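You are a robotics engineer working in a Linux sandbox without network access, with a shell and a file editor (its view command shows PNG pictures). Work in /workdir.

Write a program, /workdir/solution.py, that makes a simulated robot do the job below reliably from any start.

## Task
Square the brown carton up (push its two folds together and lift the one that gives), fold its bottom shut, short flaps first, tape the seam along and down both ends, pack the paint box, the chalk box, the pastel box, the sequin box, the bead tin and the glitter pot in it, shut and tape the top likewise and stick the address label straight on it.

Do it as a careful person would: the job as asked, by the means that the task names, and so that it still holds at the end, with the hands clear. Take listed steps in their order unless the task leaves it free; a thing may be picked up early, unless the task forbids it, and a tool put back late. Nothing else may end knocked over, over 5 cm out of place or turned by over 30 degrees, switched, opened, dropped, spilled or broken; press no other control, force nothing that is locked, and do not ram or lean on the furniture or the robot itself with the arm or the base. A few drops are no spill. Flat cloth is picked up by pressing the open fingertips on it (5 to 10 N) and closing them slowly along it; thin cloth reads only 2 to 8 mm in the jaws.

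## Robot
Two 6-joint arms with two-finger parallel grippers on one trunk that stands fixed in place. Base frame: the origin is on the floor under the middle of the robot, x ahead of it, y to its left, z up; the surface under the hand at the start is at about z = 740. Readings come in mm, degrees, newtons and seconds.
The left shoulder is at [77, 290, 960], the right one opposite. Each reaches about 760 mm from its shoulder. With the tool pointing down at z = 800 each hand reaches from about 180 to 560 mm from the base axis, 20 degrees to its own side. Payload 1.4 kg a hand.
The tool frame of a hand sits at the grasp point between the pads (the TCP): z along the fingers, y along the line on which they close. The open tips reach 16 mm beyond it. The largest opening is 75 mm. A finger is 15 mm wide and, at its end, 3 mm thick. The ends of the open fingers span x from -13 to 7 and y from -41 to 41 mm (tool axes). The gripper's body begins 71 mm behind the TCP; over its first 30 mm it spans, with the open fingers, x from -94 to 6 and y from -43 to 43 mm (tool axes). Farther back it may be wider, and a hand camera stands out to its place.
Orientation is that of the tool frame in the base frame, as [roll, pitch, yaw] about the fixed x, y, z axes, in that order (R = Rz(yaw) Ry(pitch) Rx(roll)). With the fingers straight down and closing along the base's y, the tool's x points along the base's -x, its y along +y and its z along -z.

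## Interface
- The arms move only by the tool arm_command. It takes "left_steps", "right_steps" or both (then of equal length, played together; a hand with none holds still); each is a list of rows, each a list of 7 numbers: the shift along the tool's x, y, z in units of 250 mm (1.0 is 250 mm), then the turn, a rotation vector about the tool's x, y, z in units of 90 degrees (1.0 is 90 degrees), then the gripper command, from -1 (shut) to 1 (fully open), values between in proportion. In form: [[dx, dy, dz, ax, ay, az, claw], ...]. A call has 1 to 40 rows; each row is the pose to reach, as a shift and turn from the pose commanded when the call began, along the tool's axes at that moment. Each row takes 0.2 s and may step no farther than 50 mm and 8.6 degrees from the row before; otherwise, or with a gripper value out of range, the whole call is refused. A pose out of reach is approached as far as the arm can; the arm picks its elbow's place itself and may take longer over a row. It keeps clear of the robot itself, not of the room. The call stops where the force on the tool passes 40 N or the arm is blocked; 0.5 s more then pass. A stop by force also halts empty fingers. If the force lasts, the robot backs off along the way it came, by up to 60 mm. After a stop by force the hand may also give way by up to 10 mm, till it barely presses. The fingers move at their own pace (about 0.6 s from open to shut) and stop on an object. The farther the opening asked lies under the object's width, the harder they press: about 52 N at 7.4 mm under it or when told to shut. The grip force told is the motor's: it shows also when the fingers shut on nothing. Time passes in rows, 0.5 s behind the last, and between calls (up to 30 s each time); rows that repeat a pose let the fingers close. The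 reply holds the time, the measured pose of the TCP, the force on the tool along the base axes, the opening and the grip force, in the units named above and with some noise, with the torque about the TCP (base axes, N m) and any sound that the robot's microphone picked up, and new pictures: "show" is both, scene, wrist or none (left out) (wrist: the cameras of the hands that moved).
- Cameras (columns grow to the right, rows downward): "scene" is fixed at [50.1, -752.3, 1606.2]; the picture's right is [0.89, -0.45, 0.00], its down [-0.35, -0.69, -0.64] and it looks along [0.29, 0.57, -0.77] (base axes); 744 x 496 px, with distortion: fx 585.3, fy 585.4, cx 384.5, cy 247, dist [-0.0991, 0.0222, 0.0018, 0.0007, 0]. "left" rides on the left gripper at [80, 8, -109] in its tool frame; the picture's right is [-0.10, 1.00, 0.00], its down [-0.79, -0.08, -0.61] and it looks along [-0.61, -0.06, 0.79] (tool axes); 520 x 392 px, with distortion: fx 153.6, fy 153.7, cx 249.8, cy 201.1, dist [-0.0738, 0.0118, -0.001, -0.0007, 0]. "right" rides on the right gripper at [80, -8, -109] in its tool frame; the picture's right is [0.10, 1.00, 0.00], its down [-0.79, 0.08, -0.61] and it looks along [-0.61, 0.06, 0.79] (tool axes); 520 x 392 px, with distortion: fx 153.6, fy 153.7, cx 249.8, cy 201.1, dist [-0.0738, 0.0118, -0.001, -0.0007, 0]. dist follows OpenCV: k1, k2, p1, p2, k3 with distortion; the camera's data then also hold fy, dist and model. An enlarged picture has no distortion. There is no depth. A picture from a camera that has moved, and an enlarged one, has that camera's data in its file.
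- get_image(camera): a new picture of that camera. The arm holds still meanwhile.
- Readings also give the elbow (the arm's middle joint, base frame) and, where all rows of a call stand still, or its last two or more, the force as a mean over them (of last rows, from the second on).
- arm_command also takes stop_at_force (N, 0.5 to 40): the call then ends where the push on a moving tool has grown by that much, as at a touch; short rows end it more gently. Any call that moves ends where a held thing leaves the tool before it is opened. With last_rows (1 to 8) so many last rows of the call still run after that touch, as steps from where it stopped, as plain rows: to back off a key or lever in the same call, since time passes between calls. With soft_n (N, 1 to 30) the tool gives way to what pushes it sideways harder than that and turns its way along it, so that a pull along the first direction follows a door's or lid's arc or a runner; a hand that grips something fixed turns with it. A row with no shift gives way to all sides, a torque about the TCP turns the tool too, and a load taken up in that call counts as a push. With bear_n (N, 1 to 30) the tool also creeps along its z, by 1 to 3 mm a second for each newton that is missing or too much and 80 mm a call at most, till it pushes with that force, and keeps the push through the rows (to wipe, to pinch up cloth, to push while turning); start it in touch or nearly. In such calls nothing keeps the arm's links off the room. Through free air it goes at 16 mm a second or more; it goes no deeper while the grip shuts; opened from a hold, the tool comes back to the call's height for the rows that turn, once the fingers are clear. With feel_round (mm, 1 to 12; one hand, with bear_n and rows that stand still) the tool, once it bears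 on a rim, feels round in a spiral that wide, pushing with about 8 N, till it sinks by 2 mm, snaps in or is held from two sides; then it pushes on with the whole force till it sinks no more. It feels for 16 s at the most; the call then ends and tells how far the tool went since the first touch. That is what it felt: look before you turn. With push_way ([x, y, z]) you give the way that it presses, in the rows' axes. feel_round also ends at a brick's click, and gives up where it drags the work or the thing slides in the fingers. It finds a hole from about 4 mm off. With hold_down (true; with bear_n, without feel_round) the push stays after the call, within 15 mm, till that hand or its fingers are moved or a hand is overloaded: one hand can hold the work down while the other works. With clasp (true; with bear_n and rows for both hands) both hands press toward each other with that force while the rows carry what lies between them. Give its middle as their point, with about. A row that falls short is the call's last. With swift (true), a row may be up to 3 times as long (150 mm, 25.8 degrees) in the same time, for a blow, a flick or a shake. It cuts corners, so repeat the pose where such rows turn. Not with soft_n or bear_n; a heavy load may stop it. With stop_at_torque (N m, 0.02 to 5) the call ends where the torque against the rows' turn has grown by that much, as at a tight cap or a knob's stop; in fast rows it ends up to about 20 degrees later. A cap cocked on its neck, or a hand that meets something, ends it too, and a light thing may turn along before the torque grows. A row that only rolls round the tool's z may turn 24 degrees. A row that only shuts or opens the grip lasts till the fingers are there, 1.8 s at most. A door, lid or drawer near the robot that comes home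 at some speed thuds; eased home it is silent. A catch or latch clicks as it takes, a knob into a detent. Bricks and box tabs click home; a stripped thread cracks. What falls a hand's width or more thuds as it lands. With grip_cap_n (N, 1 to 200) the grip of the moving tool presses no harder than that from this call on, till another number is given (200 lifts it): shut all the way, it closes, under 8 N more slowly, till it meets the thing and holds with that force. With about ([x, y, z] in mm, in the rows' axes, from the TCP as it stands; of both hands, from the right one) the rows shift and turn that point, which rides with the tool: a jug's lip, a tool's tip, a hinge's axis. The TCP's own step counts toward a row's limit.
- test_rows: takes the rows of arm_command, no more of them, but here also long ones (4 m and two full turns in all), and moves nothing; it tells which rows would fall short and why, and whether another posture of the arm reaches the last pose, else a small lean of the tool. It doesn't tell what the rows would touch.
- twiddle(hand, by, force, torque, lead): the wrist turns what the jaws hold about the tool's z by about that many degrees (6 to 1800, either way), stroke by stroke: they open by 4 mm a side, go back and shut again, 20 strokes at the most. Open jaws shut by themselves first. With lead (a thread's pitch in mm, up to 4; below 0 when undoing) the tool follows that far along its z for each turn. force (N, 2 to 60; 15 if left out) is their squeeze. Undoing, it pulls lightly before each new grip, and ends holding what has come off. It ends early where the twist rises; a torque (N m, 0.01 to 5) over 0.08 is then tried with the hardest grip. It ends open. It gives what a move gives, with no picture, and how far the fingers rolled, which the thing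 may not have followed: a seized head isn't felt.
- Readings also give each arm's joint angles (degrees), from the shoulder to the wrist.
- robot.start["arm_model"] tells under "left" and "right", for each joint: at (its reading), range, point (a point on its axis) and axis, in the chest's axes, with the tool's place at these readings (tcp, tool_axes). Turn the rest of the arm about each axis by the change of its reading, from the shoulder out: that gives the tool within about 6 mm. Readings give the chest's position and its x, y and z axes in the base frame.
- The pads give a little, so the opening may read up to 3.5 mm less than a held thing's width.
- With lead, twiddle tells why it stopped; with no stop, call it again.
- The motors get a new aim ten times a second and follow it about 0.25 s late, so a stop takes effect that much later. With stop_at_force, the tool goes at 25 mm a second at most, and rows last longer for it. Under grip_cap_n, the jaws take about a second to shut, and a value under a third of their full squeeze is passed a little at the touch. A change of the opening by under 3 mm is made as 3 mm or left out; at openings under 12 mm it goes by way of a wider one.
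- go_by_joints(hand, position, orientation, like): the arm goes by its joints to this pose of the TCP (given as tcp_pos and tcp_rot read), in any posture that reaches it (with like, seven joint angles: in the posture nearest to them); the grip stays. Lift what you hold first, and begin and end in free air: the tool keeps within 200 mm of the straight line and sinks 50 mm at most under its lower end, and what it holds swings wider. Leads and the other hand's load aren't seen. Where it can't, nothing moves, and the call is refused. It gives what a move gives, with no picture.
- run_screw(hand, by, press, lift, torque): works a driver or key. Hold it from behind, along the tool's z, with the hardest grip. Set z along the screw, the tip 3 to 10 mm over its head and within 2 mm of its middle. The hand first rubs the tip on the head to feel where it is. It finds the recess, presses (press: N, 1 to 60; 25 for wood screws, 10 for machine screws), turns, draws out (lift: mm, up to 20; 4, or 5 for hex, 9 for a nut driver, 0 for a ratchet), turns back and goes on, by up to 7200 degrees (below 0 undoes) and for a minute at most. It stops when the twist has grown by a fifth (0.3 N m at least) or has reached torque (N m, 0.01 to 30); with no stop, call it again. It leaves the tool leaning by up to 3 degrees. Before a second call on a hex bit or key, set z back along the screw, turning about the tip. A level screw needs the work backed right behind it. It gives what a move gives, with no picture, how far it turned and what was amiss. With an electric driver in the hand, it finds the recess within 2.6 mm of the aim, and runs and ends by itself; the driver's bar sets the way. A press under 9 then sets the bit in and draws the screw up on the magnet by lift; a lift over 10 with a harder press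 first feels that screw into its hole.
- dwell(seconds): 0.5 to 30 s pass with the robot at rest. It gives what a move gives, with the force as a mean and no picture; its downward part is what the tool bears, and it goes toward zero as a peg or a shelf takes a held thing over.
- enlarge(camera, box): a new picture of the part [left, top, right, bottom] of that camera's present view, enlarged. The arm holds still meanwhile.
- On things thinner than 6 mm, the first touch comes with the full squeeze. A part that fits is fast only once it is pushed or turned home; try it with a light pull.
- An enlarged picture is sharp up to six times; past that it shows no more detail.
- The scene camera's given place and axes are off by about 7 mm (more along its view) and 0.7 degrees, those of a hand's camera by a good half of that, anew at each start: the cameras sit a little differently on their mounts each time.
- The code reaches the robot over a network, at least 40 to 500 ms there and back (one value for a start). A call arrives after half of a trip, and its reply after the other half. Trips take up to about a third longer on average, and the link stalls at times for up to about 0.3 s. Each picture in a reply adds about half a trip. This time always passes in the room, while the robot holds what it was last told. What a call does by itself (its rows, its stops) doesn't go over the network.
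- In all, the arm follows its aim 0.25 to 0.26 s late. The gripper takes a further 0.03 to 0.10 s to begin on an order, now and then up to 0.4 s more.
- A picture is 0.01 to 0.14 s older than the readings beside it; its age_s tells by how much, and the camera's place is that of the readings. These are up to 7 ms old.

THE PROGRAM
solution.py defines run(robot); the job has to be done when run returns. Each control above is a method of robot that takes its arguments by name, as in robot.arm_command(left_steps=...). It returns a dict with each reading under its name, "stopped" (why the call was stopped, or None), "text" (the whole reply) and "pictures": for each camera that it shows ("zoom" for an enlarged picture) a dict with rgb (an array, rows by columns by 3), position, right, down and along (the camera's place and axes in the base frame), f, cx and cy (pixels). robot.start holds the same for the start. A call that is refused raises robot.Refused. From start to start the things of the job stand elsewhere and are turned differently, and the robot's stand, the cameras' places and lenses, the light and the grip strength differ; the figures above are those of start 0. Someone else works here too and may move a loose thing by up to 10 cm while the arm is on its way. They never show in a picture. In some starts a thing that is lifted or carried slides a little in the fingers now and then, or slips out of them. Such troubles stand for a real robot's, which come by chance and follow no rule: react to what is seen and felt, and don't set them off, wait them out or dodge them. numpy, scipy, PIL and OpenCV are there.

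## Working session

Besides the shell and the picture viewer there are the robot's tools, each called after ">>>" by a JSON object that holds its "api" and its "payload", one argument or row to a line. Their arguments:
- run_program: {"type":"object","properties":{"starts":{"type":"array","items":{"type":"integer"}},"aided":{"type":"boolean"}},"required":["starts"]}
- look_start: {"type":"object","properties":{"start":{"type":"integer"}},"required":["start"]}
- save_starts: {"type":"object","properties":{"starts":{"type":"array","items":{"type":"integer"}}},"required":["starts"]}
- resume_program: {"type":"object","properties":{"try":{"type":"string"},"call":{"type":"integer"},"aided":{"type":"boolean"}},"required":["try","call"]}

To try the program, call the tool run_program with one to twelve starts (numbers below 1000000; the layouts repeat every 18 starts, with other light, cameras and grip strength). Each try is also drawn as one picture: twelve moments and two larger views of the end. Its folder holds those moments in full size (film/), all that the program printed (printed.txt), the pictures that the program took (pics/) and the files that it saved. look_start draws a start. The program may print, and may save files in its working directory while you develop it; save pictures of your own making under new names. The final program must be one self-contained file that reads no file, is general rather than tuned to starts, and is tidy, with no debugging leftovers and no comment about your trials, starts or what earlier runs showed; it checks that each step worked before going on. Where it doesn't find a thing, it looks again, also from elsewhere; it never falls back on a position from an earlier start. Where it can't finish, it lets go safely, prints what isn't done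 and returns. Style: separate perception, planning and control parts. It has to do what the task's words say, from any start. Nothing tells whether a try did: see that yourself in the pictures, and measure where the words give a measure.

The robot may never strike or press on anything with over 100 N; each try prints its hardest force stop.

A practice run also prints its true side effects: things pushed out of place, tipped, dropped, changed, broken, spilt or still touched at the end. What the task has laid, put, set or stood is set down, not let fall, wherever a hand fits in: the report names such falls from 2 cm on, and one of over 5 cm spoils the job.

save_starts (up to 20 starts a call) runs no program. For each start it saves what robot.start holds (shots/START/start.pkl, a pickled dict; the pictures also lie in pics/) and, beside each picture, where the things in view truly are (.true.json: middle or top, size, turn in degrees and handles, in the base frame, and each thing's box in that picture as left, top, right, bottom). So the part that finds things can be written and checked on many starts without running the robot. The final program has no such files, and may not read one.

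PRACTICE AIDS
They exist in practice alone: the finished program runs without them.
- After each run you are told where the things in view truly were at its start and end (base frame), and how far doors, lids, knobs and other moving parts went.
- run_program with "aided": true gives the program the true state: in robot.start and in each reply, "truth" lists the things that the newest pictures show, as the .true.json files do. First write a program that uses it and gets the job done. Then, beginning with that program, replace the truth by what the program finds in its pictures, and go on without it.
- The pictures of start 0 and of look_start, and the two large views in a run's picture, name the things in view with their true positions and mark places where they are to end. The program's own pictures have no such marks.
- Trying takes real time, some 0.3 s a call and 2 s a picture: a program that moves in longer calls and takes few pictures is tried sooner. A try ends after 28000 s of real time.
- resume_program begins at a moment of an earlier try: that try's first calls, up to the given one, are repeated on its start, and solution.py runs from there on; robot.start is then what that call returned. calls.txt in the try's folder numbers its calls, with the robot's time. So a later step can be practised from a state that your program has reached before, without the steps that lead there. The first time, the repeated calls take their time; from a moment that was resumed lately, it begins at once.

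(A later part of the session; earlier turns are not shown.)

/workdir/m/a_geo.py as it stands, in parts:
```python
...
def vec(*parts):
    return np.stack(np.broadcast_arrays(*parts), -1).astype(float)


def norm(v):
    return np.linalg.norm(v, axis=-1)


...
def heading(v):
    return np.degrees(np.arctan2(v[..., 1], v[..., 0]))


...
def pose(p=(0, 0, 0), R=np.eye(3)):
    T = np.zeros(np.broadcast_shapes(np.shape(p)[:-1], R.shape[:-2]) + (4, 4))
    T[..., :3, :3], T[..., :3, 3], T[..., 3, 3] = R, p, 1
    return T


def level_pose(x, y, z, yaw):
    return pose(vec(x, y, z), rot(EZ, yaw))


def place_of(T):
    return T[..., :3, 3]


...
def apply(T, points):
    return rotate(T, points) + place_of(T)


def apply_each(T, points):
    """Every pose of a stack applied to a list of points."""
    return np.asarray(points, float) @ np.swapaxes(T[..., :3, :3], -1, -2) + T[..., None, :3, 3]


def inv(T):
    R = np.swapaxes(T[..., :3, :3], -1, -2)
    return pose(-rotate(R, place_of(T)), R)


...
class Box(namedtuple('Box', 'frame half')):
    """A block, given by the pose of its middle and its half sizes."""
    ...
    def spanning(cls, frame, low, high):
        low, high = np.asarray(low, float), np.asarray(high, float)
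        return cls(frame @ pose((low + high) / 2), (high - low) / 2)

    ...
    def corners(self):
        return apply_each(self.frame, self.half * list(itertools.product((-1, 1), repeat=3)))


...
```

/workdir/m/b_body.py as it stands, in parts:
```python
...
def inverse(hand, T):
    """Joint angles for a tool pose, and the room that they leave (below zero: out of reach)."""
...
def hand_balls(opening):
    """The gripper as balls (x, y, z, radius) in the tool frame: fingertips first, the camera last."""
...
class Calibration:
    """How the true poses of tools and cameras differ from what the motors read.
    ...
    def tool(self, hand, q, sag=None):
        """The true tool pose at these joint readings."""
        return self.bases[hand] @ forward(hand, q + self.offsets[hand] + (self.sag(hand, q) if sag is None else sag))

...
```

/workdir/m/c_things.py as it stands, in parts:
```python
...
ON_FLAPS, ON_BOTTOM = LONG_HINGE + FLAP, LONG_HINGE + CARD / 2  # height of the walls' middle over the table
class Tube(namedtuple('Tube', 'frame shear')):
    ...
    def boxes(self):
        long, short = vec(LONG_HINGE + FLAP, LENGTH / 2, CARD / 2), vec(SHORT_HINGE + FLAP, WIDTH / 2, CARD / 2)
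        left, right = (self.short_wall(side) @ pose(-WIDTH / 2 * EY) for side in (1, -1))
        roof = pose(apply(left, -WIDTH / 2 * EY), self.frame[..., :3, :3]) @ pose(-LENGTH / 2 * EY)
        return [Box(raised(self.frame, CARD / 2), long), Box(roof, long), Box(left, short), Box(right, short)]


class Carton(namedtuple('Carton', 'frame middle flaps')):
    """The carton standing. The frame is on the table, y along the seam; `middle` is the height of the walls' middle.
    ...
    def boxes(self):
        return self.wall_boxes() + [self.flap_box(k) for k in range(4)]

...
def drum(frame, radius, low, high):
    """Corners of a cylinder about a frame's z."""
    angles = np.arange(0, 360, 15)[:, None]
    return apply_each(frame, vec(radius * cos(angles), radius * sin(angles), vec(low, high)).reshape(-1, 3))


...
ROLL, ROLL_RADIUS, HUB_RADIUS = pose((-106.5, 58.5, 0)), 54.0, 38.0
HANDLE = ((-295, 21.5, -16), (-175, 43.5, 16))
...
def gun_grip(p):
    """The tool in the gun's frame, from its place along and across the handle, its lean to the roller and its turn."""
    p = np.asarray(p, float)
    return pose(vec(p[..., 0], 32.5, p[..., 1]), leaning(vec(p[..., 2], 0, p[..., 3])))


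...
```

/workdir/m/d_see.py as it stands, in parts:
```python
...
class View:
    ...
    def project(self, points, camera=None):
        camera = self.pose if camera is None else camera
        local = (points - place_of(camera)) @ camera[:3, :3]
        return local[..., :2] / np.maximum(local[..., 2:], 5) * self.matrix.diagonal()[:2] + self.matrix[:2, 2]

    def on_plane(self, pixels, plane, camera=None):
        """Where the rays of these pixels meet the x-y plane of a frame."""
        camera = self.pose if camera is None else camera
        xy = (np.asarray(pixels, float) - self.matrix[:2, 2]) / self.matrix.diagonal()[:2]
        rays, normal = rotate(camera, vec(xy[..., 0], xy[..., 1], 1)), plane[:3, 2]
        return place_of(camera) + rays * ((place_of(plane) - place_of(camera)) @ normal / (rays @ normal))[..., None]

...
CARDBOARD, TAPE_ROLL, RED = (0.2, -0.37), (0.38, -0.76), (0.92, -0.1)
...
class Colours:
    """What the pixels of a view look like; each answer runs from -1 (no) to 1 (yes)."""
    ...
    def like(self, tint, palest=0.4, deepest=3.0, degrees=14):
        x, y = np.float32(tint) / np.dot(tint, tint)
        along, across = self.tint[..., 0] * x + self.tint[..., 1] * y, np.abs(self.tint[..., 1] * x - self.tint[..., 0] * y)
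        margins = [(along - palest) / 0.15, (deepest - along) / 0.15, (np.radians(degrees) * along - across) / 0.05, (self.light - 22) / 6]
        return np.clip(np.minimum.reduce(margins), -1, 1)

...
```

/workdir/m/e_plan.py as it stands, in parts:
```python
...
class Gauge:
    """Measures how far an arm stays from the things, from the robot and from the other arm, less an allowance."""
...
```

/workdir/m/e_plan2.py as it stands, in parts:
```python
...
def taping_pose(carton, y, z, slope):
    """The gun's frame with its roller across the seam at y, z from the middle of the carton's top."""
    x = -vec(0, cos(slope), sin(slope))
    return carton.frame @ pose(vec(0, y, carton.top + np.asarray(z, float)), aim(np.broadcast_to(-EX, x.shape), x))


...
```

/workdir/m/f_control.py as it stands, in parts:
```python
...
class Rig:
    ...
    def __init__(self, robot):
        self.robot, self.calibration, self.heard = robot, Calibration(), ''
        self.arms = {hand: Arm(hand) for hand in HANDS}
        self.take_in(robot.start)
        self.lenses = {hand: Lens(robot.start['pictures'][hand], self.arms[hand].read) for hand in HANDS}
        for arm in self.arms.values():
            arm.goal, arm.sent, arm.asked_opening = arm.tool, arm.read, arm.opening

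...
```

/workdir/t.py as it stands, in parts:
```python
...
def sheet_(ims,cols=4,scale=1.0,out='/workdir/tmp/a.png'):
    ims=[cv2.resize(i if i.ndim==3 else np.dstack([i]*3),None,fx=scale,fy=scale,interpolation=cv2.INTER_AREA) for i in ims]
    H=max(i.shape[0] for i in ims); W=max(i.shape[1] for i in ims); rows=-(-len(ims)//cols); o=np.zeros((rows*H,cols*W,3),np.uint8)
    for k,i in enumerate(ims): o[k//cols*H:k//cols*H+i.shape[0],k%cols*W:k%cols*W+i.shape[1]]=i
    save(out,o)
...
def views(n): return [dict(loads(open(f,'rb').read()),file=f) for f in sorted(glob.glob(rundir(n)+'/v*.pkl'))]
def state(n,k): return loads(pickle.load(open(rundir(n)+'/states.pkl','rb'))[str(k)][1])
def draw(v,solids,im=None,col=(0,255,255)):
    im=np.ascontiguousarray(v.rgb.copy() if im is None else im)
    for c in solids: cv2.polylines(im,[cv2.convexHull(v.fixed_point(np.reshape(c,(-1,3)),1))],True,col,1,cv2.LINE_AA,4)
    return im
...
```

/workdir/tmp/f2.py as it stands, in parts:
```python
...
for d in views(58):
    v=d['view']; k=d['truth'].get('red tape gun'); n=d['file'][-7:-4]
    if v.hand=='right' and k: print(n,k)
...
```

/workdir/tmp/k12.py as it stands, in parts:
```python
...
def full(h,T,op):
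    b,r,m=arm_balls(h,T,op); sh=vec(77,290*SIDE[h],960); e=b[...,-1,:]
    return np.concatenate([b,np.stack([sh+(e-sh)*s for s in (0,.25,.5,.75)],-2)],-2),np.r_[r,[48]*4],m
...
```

View /workdir/tmp/a.png

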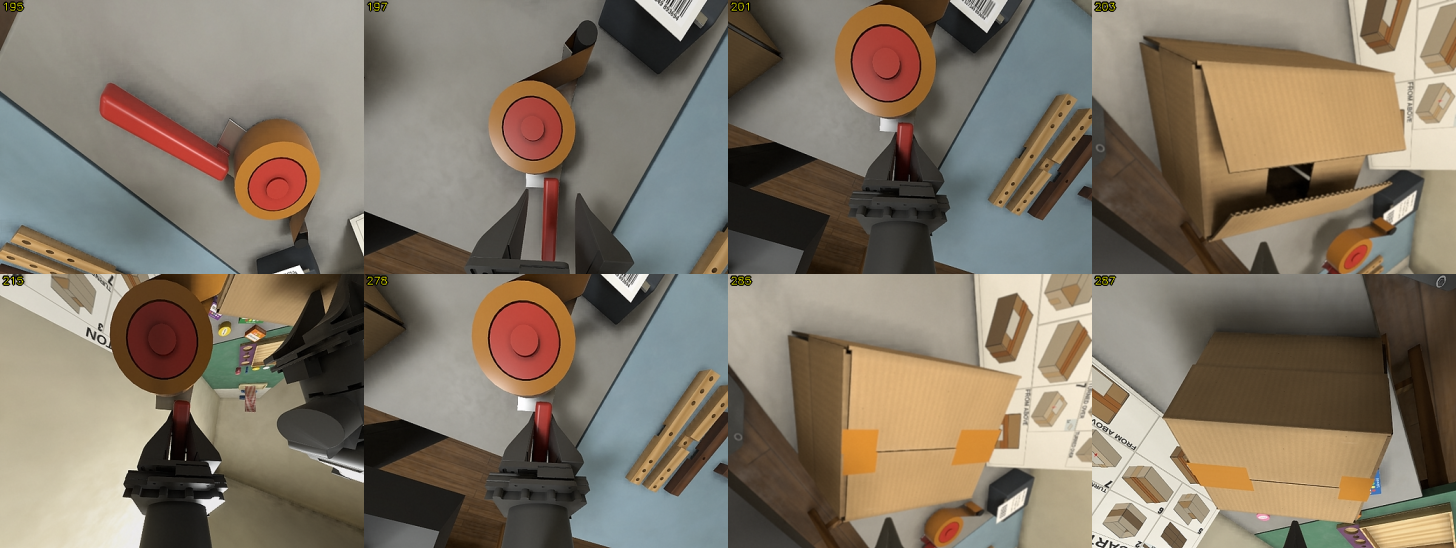

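```bash
cd /workdir && cat > tmp/f3.py <<'E'
from t import *
ims=[]
for d in views(58):
    v=d['view']; k=d['truth'].get('red tape gun'); n=int(d['file'][-7:-4])
    if n not in (201,215,278): continue
    cal=Calibration(d['calibration']); tool=cal.tool('right',v.q,v.sag)
    pts=apply_each(inv(tool),[k['centre'],k['handles'][0]])
    f=least_squares(lambda p:(apply_each(inv(gun_grip((*p,180))),[(-141.5,50.5,0),(-235,32.5,0)])-pts).ravel(),(-195,-2,20))
    print(n,pts.ravel(),f.x,f.fun)
    G=tool@inv(gun_grip((*f.x,180)))
    im=cv2.resize(v.rgb,None,fx=1,fy=1)
    ims.append(draw(v,[drum(G@ROLL,54,25,25),drum(G@ROLL,38,27,27),Box.spanning(G,*HANDLE).corners()])[:260,130:390])
    print(v.matrix[0,0])
sheet_(ims,3,1.8)
E
./py tmp/f3.py
```

```text
201 [ 41.8 -17.6  24.2 -40.3   0.4 -20.4] [-189.8    1.3   28.5] [ 0.  -0.4  0.  -0.  -0.4 -0. ]
136.7
215 [ 38.2 -15.2  27.8 -45.3   2.9 -15.3] [-188.     7.2   27.3] [-0.2 -2.8 -0.1  0.2 -2.9  0.1]
140.1
278 [ 41.5 -15.9  22.9 -41.3   0.6 -22.1] [-188.5    0.3   28.5] [-0.3 -2.1 -0.2  0.3 -0.6  0.2]
141.2
```

View /workdir/tmp/a.png

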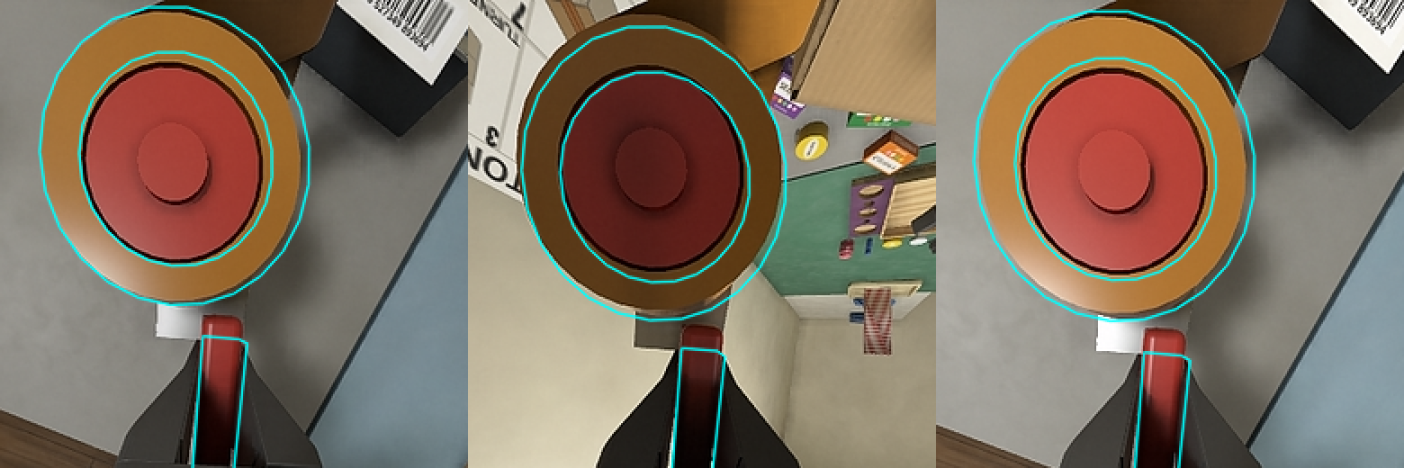

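```bash
cd /workdir && cat > tmp/f4.py <<'E'
from t import *
for run in (58,(49,4),(49,5)):
  for d in views(run):
    v=d['view']; k=d['truth'].get('red tape gun'); n=int(d['file'][-7:-4])
    if not k or v.hand!='right' or d['tag']=='0': continue
    cal=Calibration(d['calibration']); tool=cal.tool('right',v.q,v.sag)
    if k['centre'][2]>775:
        pts=apply_each(inv(tool),[k['centre'],k['handles'][0]])
        f=least_squares(lambda p:(apply_each(inv(gun_grip((*p,180))),[(-141.5,50.5,0),(-235,32.5,0)])-pts).ravel(),(-195,-2,20)); G=tool@inv(gun_grip((*f.x,180)))
    else: G=level_pose(*k['centre'],heading(vec(*k['centre'])-k['handles'][0])-heading(vec(93.5,18)))@pose((141.5,-50.5,0))
    c=Colours(v); red=(c.like(RED,0.45,2,22)>0).astype(np.uint8)
    u=v.project(apply(G@ROLL,(0,0,26))).round().astype(int)
    if not(0<u[0]<520 and 0<u[1]<392): continue
    red=cv2.morphologyEx(red,cv2.MORPH_CLOSE,np.ones((3,3)))
    cs=[x for x in cv2.findContours(red,cv2.RETR_EXTERNAL,cv2.CHAIN_APPROX_NONE)[0] if cv2.pointPolygonTest(x,tuple(map(float,u)),False)>0]
    if not cs: continue
    o=[]
    for h in (22,26,30):
        P=apply_each(inv(G),v.on_plane(cs[0][:,0],G@pose((0,0,h))))[:,:2]
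        f=least_squares(lambda p:norm(P-p[:2])-p[2],(-106,58,35),loss='soft_l1'); o+=[f.x,round(f.fun.std(),2)]
    D=norm(place_of(v.pose)-apply(G@ROLL,(0,0,26)))
    if D<330 or run==58: print(run,n,int(D),'px %.1f'%(D/v.matrix[0,0]),*o, c.tint[u[1],u[0]].round(2)*100)
E
./py tmp/f4.py
cat > tmp/f5.py <<'E'
from t import *
job,_,_=state(57,6)
for st in ((400,-50),(400,-120),(352,-50),(352,-120),(400,0)):
 for mid in (ON_FLAPS,ON_BOTTOM):
  c=Carton(level_pose(*st,740,56),mid,np.full(4,90.)); o=[]
  for beta in (10,20,28):
    grip=vec(-192,0,beta,180)
    for sl in (25,35,45):
        T=taping_pose(c,133.75,vec(10,-55),sl)@gun_grip(grip); q,room=inverse('right',T)
        g=Gauge('right',hand_balls(22),c.boxes(),None,True)
        o.append('%3.0f/%3.0f'%(room.min(),g(q).min()))
    o.append('|')
  print(st,int(mid),*o)
E
./py tmp/f5.py
```

```text
58 195 305 px 1.0 [-108.6   65.3   35.5] 0.37 [-110.9   67.1   34.9] 0.37 [-113.3   69.    34.4] 0.36 [ 97. -10.]
58 197 189 px 1.0 [-106.7   61.2   36. ] 0.26 [-108.    60.9   35.2] 0.25 [-109.3   60.5   34.4] 0.25 [77. -3.]
58 201 126 px 0.9 [-105.5   60.9   36.2] 0.3 [-107.7   60.3   35. ] 0.29 [-109.9   59.6   33.7] 0.28 [83. -6.]
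58 215 129 px 0.9 [-100.9   61.2   36.7] 0.35 [-103.    60.6   35.4] 0.34 [-105.    59.9   34.2] 0.32 [88. -6.]
58 278 125 px 0.9 [-104.6   60.2   35.8] 0.3 [-106.8   59.6   34.5] 0.29 [-109.    59.    33.3] 0.28 [83. -6.]
(49, 4) 46 306 px 1.0 [-108.8   64.5   35.7] 0.46 [-111.3   66.3   35.1] 0.45 [-113.8   68.1   34.5] 0.45 [101.  -9.]
(49, 5) 48 316 px 1.0 [-112.3   53.9   34.4] 0.37 [-115.7   53.8   33.8] 0.37 [-119.1   53.7   33.2] 0.36 [ 97. -10.]
(49, 5) 54 257 px 1.2 [-97.4  51.2  33.3] 3.33 [-96.3  50.6  32.7] 3.28 [-95.2  50.   32.2] 3.23 [57.  1.]
(400, -50) 136  32/-13  36/ 10  36/ 38 |  28/-26  34/ -6  41/ 22 |  22/-32  29/-10  37/ 16 |
(400, -50) 53  10/-54  20/-40  27/-20 |  28/-48  34/-28  36/-11 |  22/-40  29/-16  37/  3 |
(400, -120) 136  21/ -9  21/ 19  23/ 53 |  25/-24  31/  2  33/ 37 |  20/-30  27/ -4  37/ 29 |
(400, -120) 53  -1/-54  13/-40  11/-20 |  23/-48  22/-28  20/-11 |  20/-40  27/-16  29/  3 |
(352, -50) 136  29/-61  33/-38  37/-10 |  21/-65  26/-47  33/-17 |  16/-75  22/-52  30/-24 |
(352, -50) 53  14/-61  23/-42  28/-28 |  21/-65  26/-47  33/-17 |  16/-75  22/-52  30/-24 |
(352, -120) 136  24/-41  24/-16  24/ 16 |  17/-59  23/-42  31/ -6 |  13/-78  20/-52  29/-18 |
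(352, -120) 53   5/-59  16/-42  13/-28 |  17/-59  23/-42  23/-11 |  13/-78  20/-52  29/-18 |
(400, 0) 136  36/-18  43/  1  47/ 23 |  29/-27  34/ -7  41/ 18 |  23/-27  29/-11  37/ 15 |
(400, 0) 53  18/-54  25/-40  32/-20 |  29/-48  34/-28  41/-11 |  23/-40  29/-16  37/  3 |
```

```bash
cd /workdir && ls && wc -l m/*.py && cat mk L show py && cat dev.py
```

```text
L
__pycache__
b
build.sh
dev.py
dry.py
dry2.py
embed.py
exp
id
ideal.py
m
mk
mont.py
opt.py
pics
py
runs
shots
show
solution.py
src
start0
t.py
tmp
tools.py
   161 m/a_geo.py
   155 m/b_body.py
   137 m/c_things.py
   462 m/d_see.py
   170 m/e_plan.py
   252 m/e_plan2.py
   157 m/f_control.py
   199 m/g_job.py
   351 m/h_job.py
  2044 total
#!/bin/bash
# ./mk [extra.py ...]   env: R=run:state  U=until  VB=1
cd /workdir; cat m/*.py dev.py "$@" > solution.py
[ -n "$U" ] && echo "UNTIL = $U" >> solution.py
[ -n "$VB" ] && echo "VERBOSE = True" >> solution.py
[ -n "$R" ] && python3 - "$R" <<'P'
import sys,pickle,zlib,base64,glob
t,k=sys.argv[1].split(':'); t,s=(t+'.*').split('.')[:2]; d=glob.glob(f'/workdir/runs/{int(t):03d}_start{s}')[0]
n,b=pickle.load(open(d+'/states.pkl','rb'))[k]
open('/workdir/solution.py','a').write('\nRESUME=(%d,%r)\n'%(n,base64.b64encode(zlib.compress(b)).decode()))
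print('resume',d.split('/')[-1],n)
P
python3 -m py_compile solution.py; [ -n "$D" ] && { python3 dry2.py $D 2>&1 | cut -c1-200 | tail -${N:-12}; }; date +%T
#!/bin/bash
# ./L [pattern-to-start] : dev.txt of the last run(s)
cd /workdir; d=$(ls -d runs/* | tail -1); [ -n "$RUN" ] && d=$(ls -d runs/$RUN*|head -1); echo $d
if [ -n "$1" ]; then sed -n "/$1/,\$p" $d/dev.txt; else cat $d/dev.txt; fi | sed 's/\. / /g; s/\.\]/]/g; s/  */ /g; s/\[ /[/g' | cut -c1-${W:-170} | head -${N:-70}
#!/bin/bash
# montage of the last run's snaps
cd /workdir; ./py - "$@" <<'P'
from t import *
import sys
d=rundir() if not os.environ.get('RUN') else glob.glob('/workdir/runs/'+os.environ['RUN']+'*')[0]
fs=sorted(glob.glob(d+'/snap*.png')); a=sys.argv[1:]
fs=fs[int(a[2]):int(a[3])] if len(a)>2 else fs
sheet_([text(cv2.imread(f)[:,:,::-1],f[-8:-4]) for f in fs],int(a[0]) if a else 3,float(a[1]) if len(a)>1 else 0.5); print(len(fs))
P
#!/bin/bash
cd /workdir; OMP_NUM_THREADS=1 OPENBLAS_NUM_THREADS=1 PYTHONPATH=/workdir:$PYTHONPATH exec python3 "$@"


# ---------------------------------------------------------------- development only
import pickle, io, traceback, base64, zlib, time, os
np.set_printoptions(precision=1, suppress=True, linewidth=170)
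_logf = open('dev.txt', 'w')
def say(*a): print(*a, file=_logf, flush=True)
RESUME = None; UNTIL = None; VERBOSE = False; KEEP = True
class _P(pickle.Pickler):
    def persistent_id(self, o):
        if isinstance(o, Rec): return '#robot'
        if isinstance(o, type) and globals().get(o.__name__) is o and o.__module__ == Trouble.__module__: return o.__name__
def dumps(o):
    b = io.BytesIO(); _P(b).dump(o); return b.getvalue()
def loads(b, robot=None):
    u = pickle.Unpickler(io.BytesIO(b))
    class U(pickle.Unpickler):
        def persistent_load(self, n): return robot if n == '#robot' else globals()[n]
    return U(io.BytesIO(b)).load()
class Rec:
    def __init__(self, robot):
        self.robot, self.start, self.Refused = robot, robot.start, robot.Refused
        self.n = RESUME[0] if RESUME else 0; self.truth = {}; self.truth_seen = {}; self.fresh = {}; self.log = []; self.states = {}; self.t = 0; self.views = 0; self.tag = ''
        self.note(robot.start)
    def note(self, r):
        self.t = r.get('t', self.t)
        if r.get('pictures'):
            self.fresh = {k['name']: k for k in r.get('truth') or []}; self.truth.update(self.fresh); self.truth_seen.update(self.fresh)
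    def __getattr__(self, name):
        f = getattr(self.robot, name)
        def g(**kw):
            try: r = f(**kw)
            except self.Refused as e: say('  REFUSED', name, e); raise
            self.n += 1; self.note(r)
            if name not in ('enlarge', 'get_image'):
                extra = [l for l in r['text'].split('\n') if not l.startswith(('stops so far', 't:', 'left_', 'right_', 'chest', 'left joints', 'right joints', 'truth'))]
                if extra: say('  !', self.n, name, ' | '.join(extra)[:260])
            self.log.append((self.n, name, kw, {k: v for k, v in r.items() if k not in ('pictures', 'truth')}))
            return r
        return g
_look, _move = Rig.look, Rig.move
def look(self, hand, points):
    v = _look(self, hand, points); R = self.robot; R.views += 1
    if KEEP: open('v%03d.pkl' % R.n, 'wb').write(dumps(dict(view=v, truth=R.fresh, tag=R.tag, calibration=self.calibration.values, t=R.t)))
    return v
def move(self, paths, **kw):
    s = _move(self, paths, **kw)
    if VERBOSE:
        for h in paths:
            a = self.arms[h]
            say('  mv', self.robot.n, h[0], a.tip.round(), 'err', (a.tip - apply(a.goal, FINGERTIP)).round(), '%.0fd' % gap(a.tool, a.goal)[1], 'F', a.force.round(), 'w', a.wrench[:3].round(), 'o', a.opening)
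    return s
Rig.look, Rig.move = look, move
def tcarton(t):
    ab=lambda n:''.join(w[0] for w in n.split()[2:4]); o=''
    a,b=t.get('brown carton left wall'),t.get('brown carton right wall'); k=t.get('brown carton')
    if k: o+='front %s yaw %s tilt %s '%(k['centre'],k['yaw'],k.get('tilt'))
    if a and b: a,b=vec(*a['centre']),vec(*b['centre']); o+='mid %s yaw %.1f '%((a+b)/2,heading(a-b)-90)
    return o+' '.join('%s:%.0f'%(ab(n),k['now']) for n,k in sorted(t.items()) if 'carton' in n and 'now' in k and 'back wall' not in n and 'right wall' not in n)
def peek(job,cams=('scene',)):
    t={}
    for c in cams: t.update({k['name']:k for k in job.rig.robot.get_image(camera=c).get('truth') or []})
    say('   PEEK',job.rig.robot.n,tcarton(t)); return t
def snap(job,at,size=400,cam='scene'):
    R=job.rig.robot; p=R.start['pictures'].get('scene') or R.get_image(camera='scene')['pictures']['scene']; l=apply(inv(camera_pose(p)),at); u=l[:2]/l[2]*p['f']+(p['cx'],p['cy']); h=size/2*p['f']/l[2]*vec(1.5,1); u=np.clip(u,h,(744,496)-h)
    cv2.imwrite('snap%04d.png'%R.n,R.enlarge(camera='scene',box=[int(v) for v in(*(u-h),*(u+h))])['pictures']['zoom']['rgb'][:,:,::-1])
def _wrap(name,report):
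    f=getattr(Bench,name)
    def g(self,*a,**k):
        R=self.rig.robot; R.truth_seen={}; r=f(self,*a,**k); say('  SEE',R.n,name[4:],report(self,R.truth_seen,*a)); return r
    setattr(Bench,name,g)
def _d(frame,k,turn=0): return str(np.r_[place_of(frame)[:2]-k['centre'][:2],wrap(yaw_of(frame)-k['yaw']-turn,180)]) if k else '-'
_wrap('see_tube',lambda j,t:'%s %.0f | %s'%(flat_place(j.tube.frame),j.tube.shear,tcarton(t)))
_wrap('see_carton',lambda j,t,*a:'%s %s | %s'%(flat_place(j.carton.frame),j.carton.flaps.round(),tcarton(t)))
_wrap('see_gun',lambda j,t:'%s err %s'%(flat_place(j.gun),_d(j.gun@pose((-141.5,50.5,0)),t.get('red tape gun'))))
_wrap('see_label',lambda j,t:'%s err %s'%(flat_place(j.label),_d(j.label,t.get('address label'),90)))
_wrap('see_good',lambda j,t,g:'%s %s err %s'%(g.name,flat_place(j.goods[g]),_d(j.goods[g],t.get(g.name))))
_locate=locate; SCORES=[]
def locate(*a,**k):
    f=_locate(*a,**k)
    if VERBOSE or f.agreement<0.6: say('     fit',f.value.round(),'%.2f %.2f'%f[1:])
    return f
def checkpoint(job, name, index):
    R = job.rig.robot; R.states[name] = (R.n, dumps((job, index, R.truth))); pickle.dump(R.states, open('states.pkl', 'wb'))
def run(robot):
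    robot = Rec(robot); first = k = 0; t0 = time.time()
    if RESUME: job, first, robot.truth = loads(zlib.decompress(base64.b64decode(RESUME[1])), robot)
    else: job = Job(robot)
    try:
        steps = job.steps()
        for k in range(first, len(steps)):
            checkpoint(job, str(k), k); robot.tag = str(k)
            if UNTIL is not None and k >= UNTIL: break
            say('== %d %s  call %d t %.0f real %.0f' % (k, steps[k][0], robot.n, robot.t, time.time() - t0))
            steps[k][1]()
        else: checkpoint(job, str(len(steps)), len(steps))
        if 'experiment' in globals(): experiment(job); checkpoint(job, 'x', k)
    except Exception: say(traceback.format_exc()); print('EXC', traceback.format_exc()[-300:]); checkpoint(job, 'e', k)
    finally:
        say('== end call %d t %.0f real %.0f views %d' % (robot.n, robot.t, time.time() - t0, robot.views)); pickle.dump(robot.log, open('log.pkl', 'wb'))
def folds(job):
    t={}
    for c in ('right','left'): t.update({k['name']:k for k in job.rig.robot.get_image(camera=c).get('truth') or []})
    o=[]
    for h,n in (('right','brown carton right wall'),('left','brown carton left wall')):
        k=t.get(n)
        if k: p=vec(*k['pivot']); p=2*vec(*k['centre'])-p if h=='right' else p; o.append('%s %s s=%.1f'%(h[0],apply(inv(job.arms[h].tool),p).round(),k['now']))
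    say('    FOLDS',*o)
```

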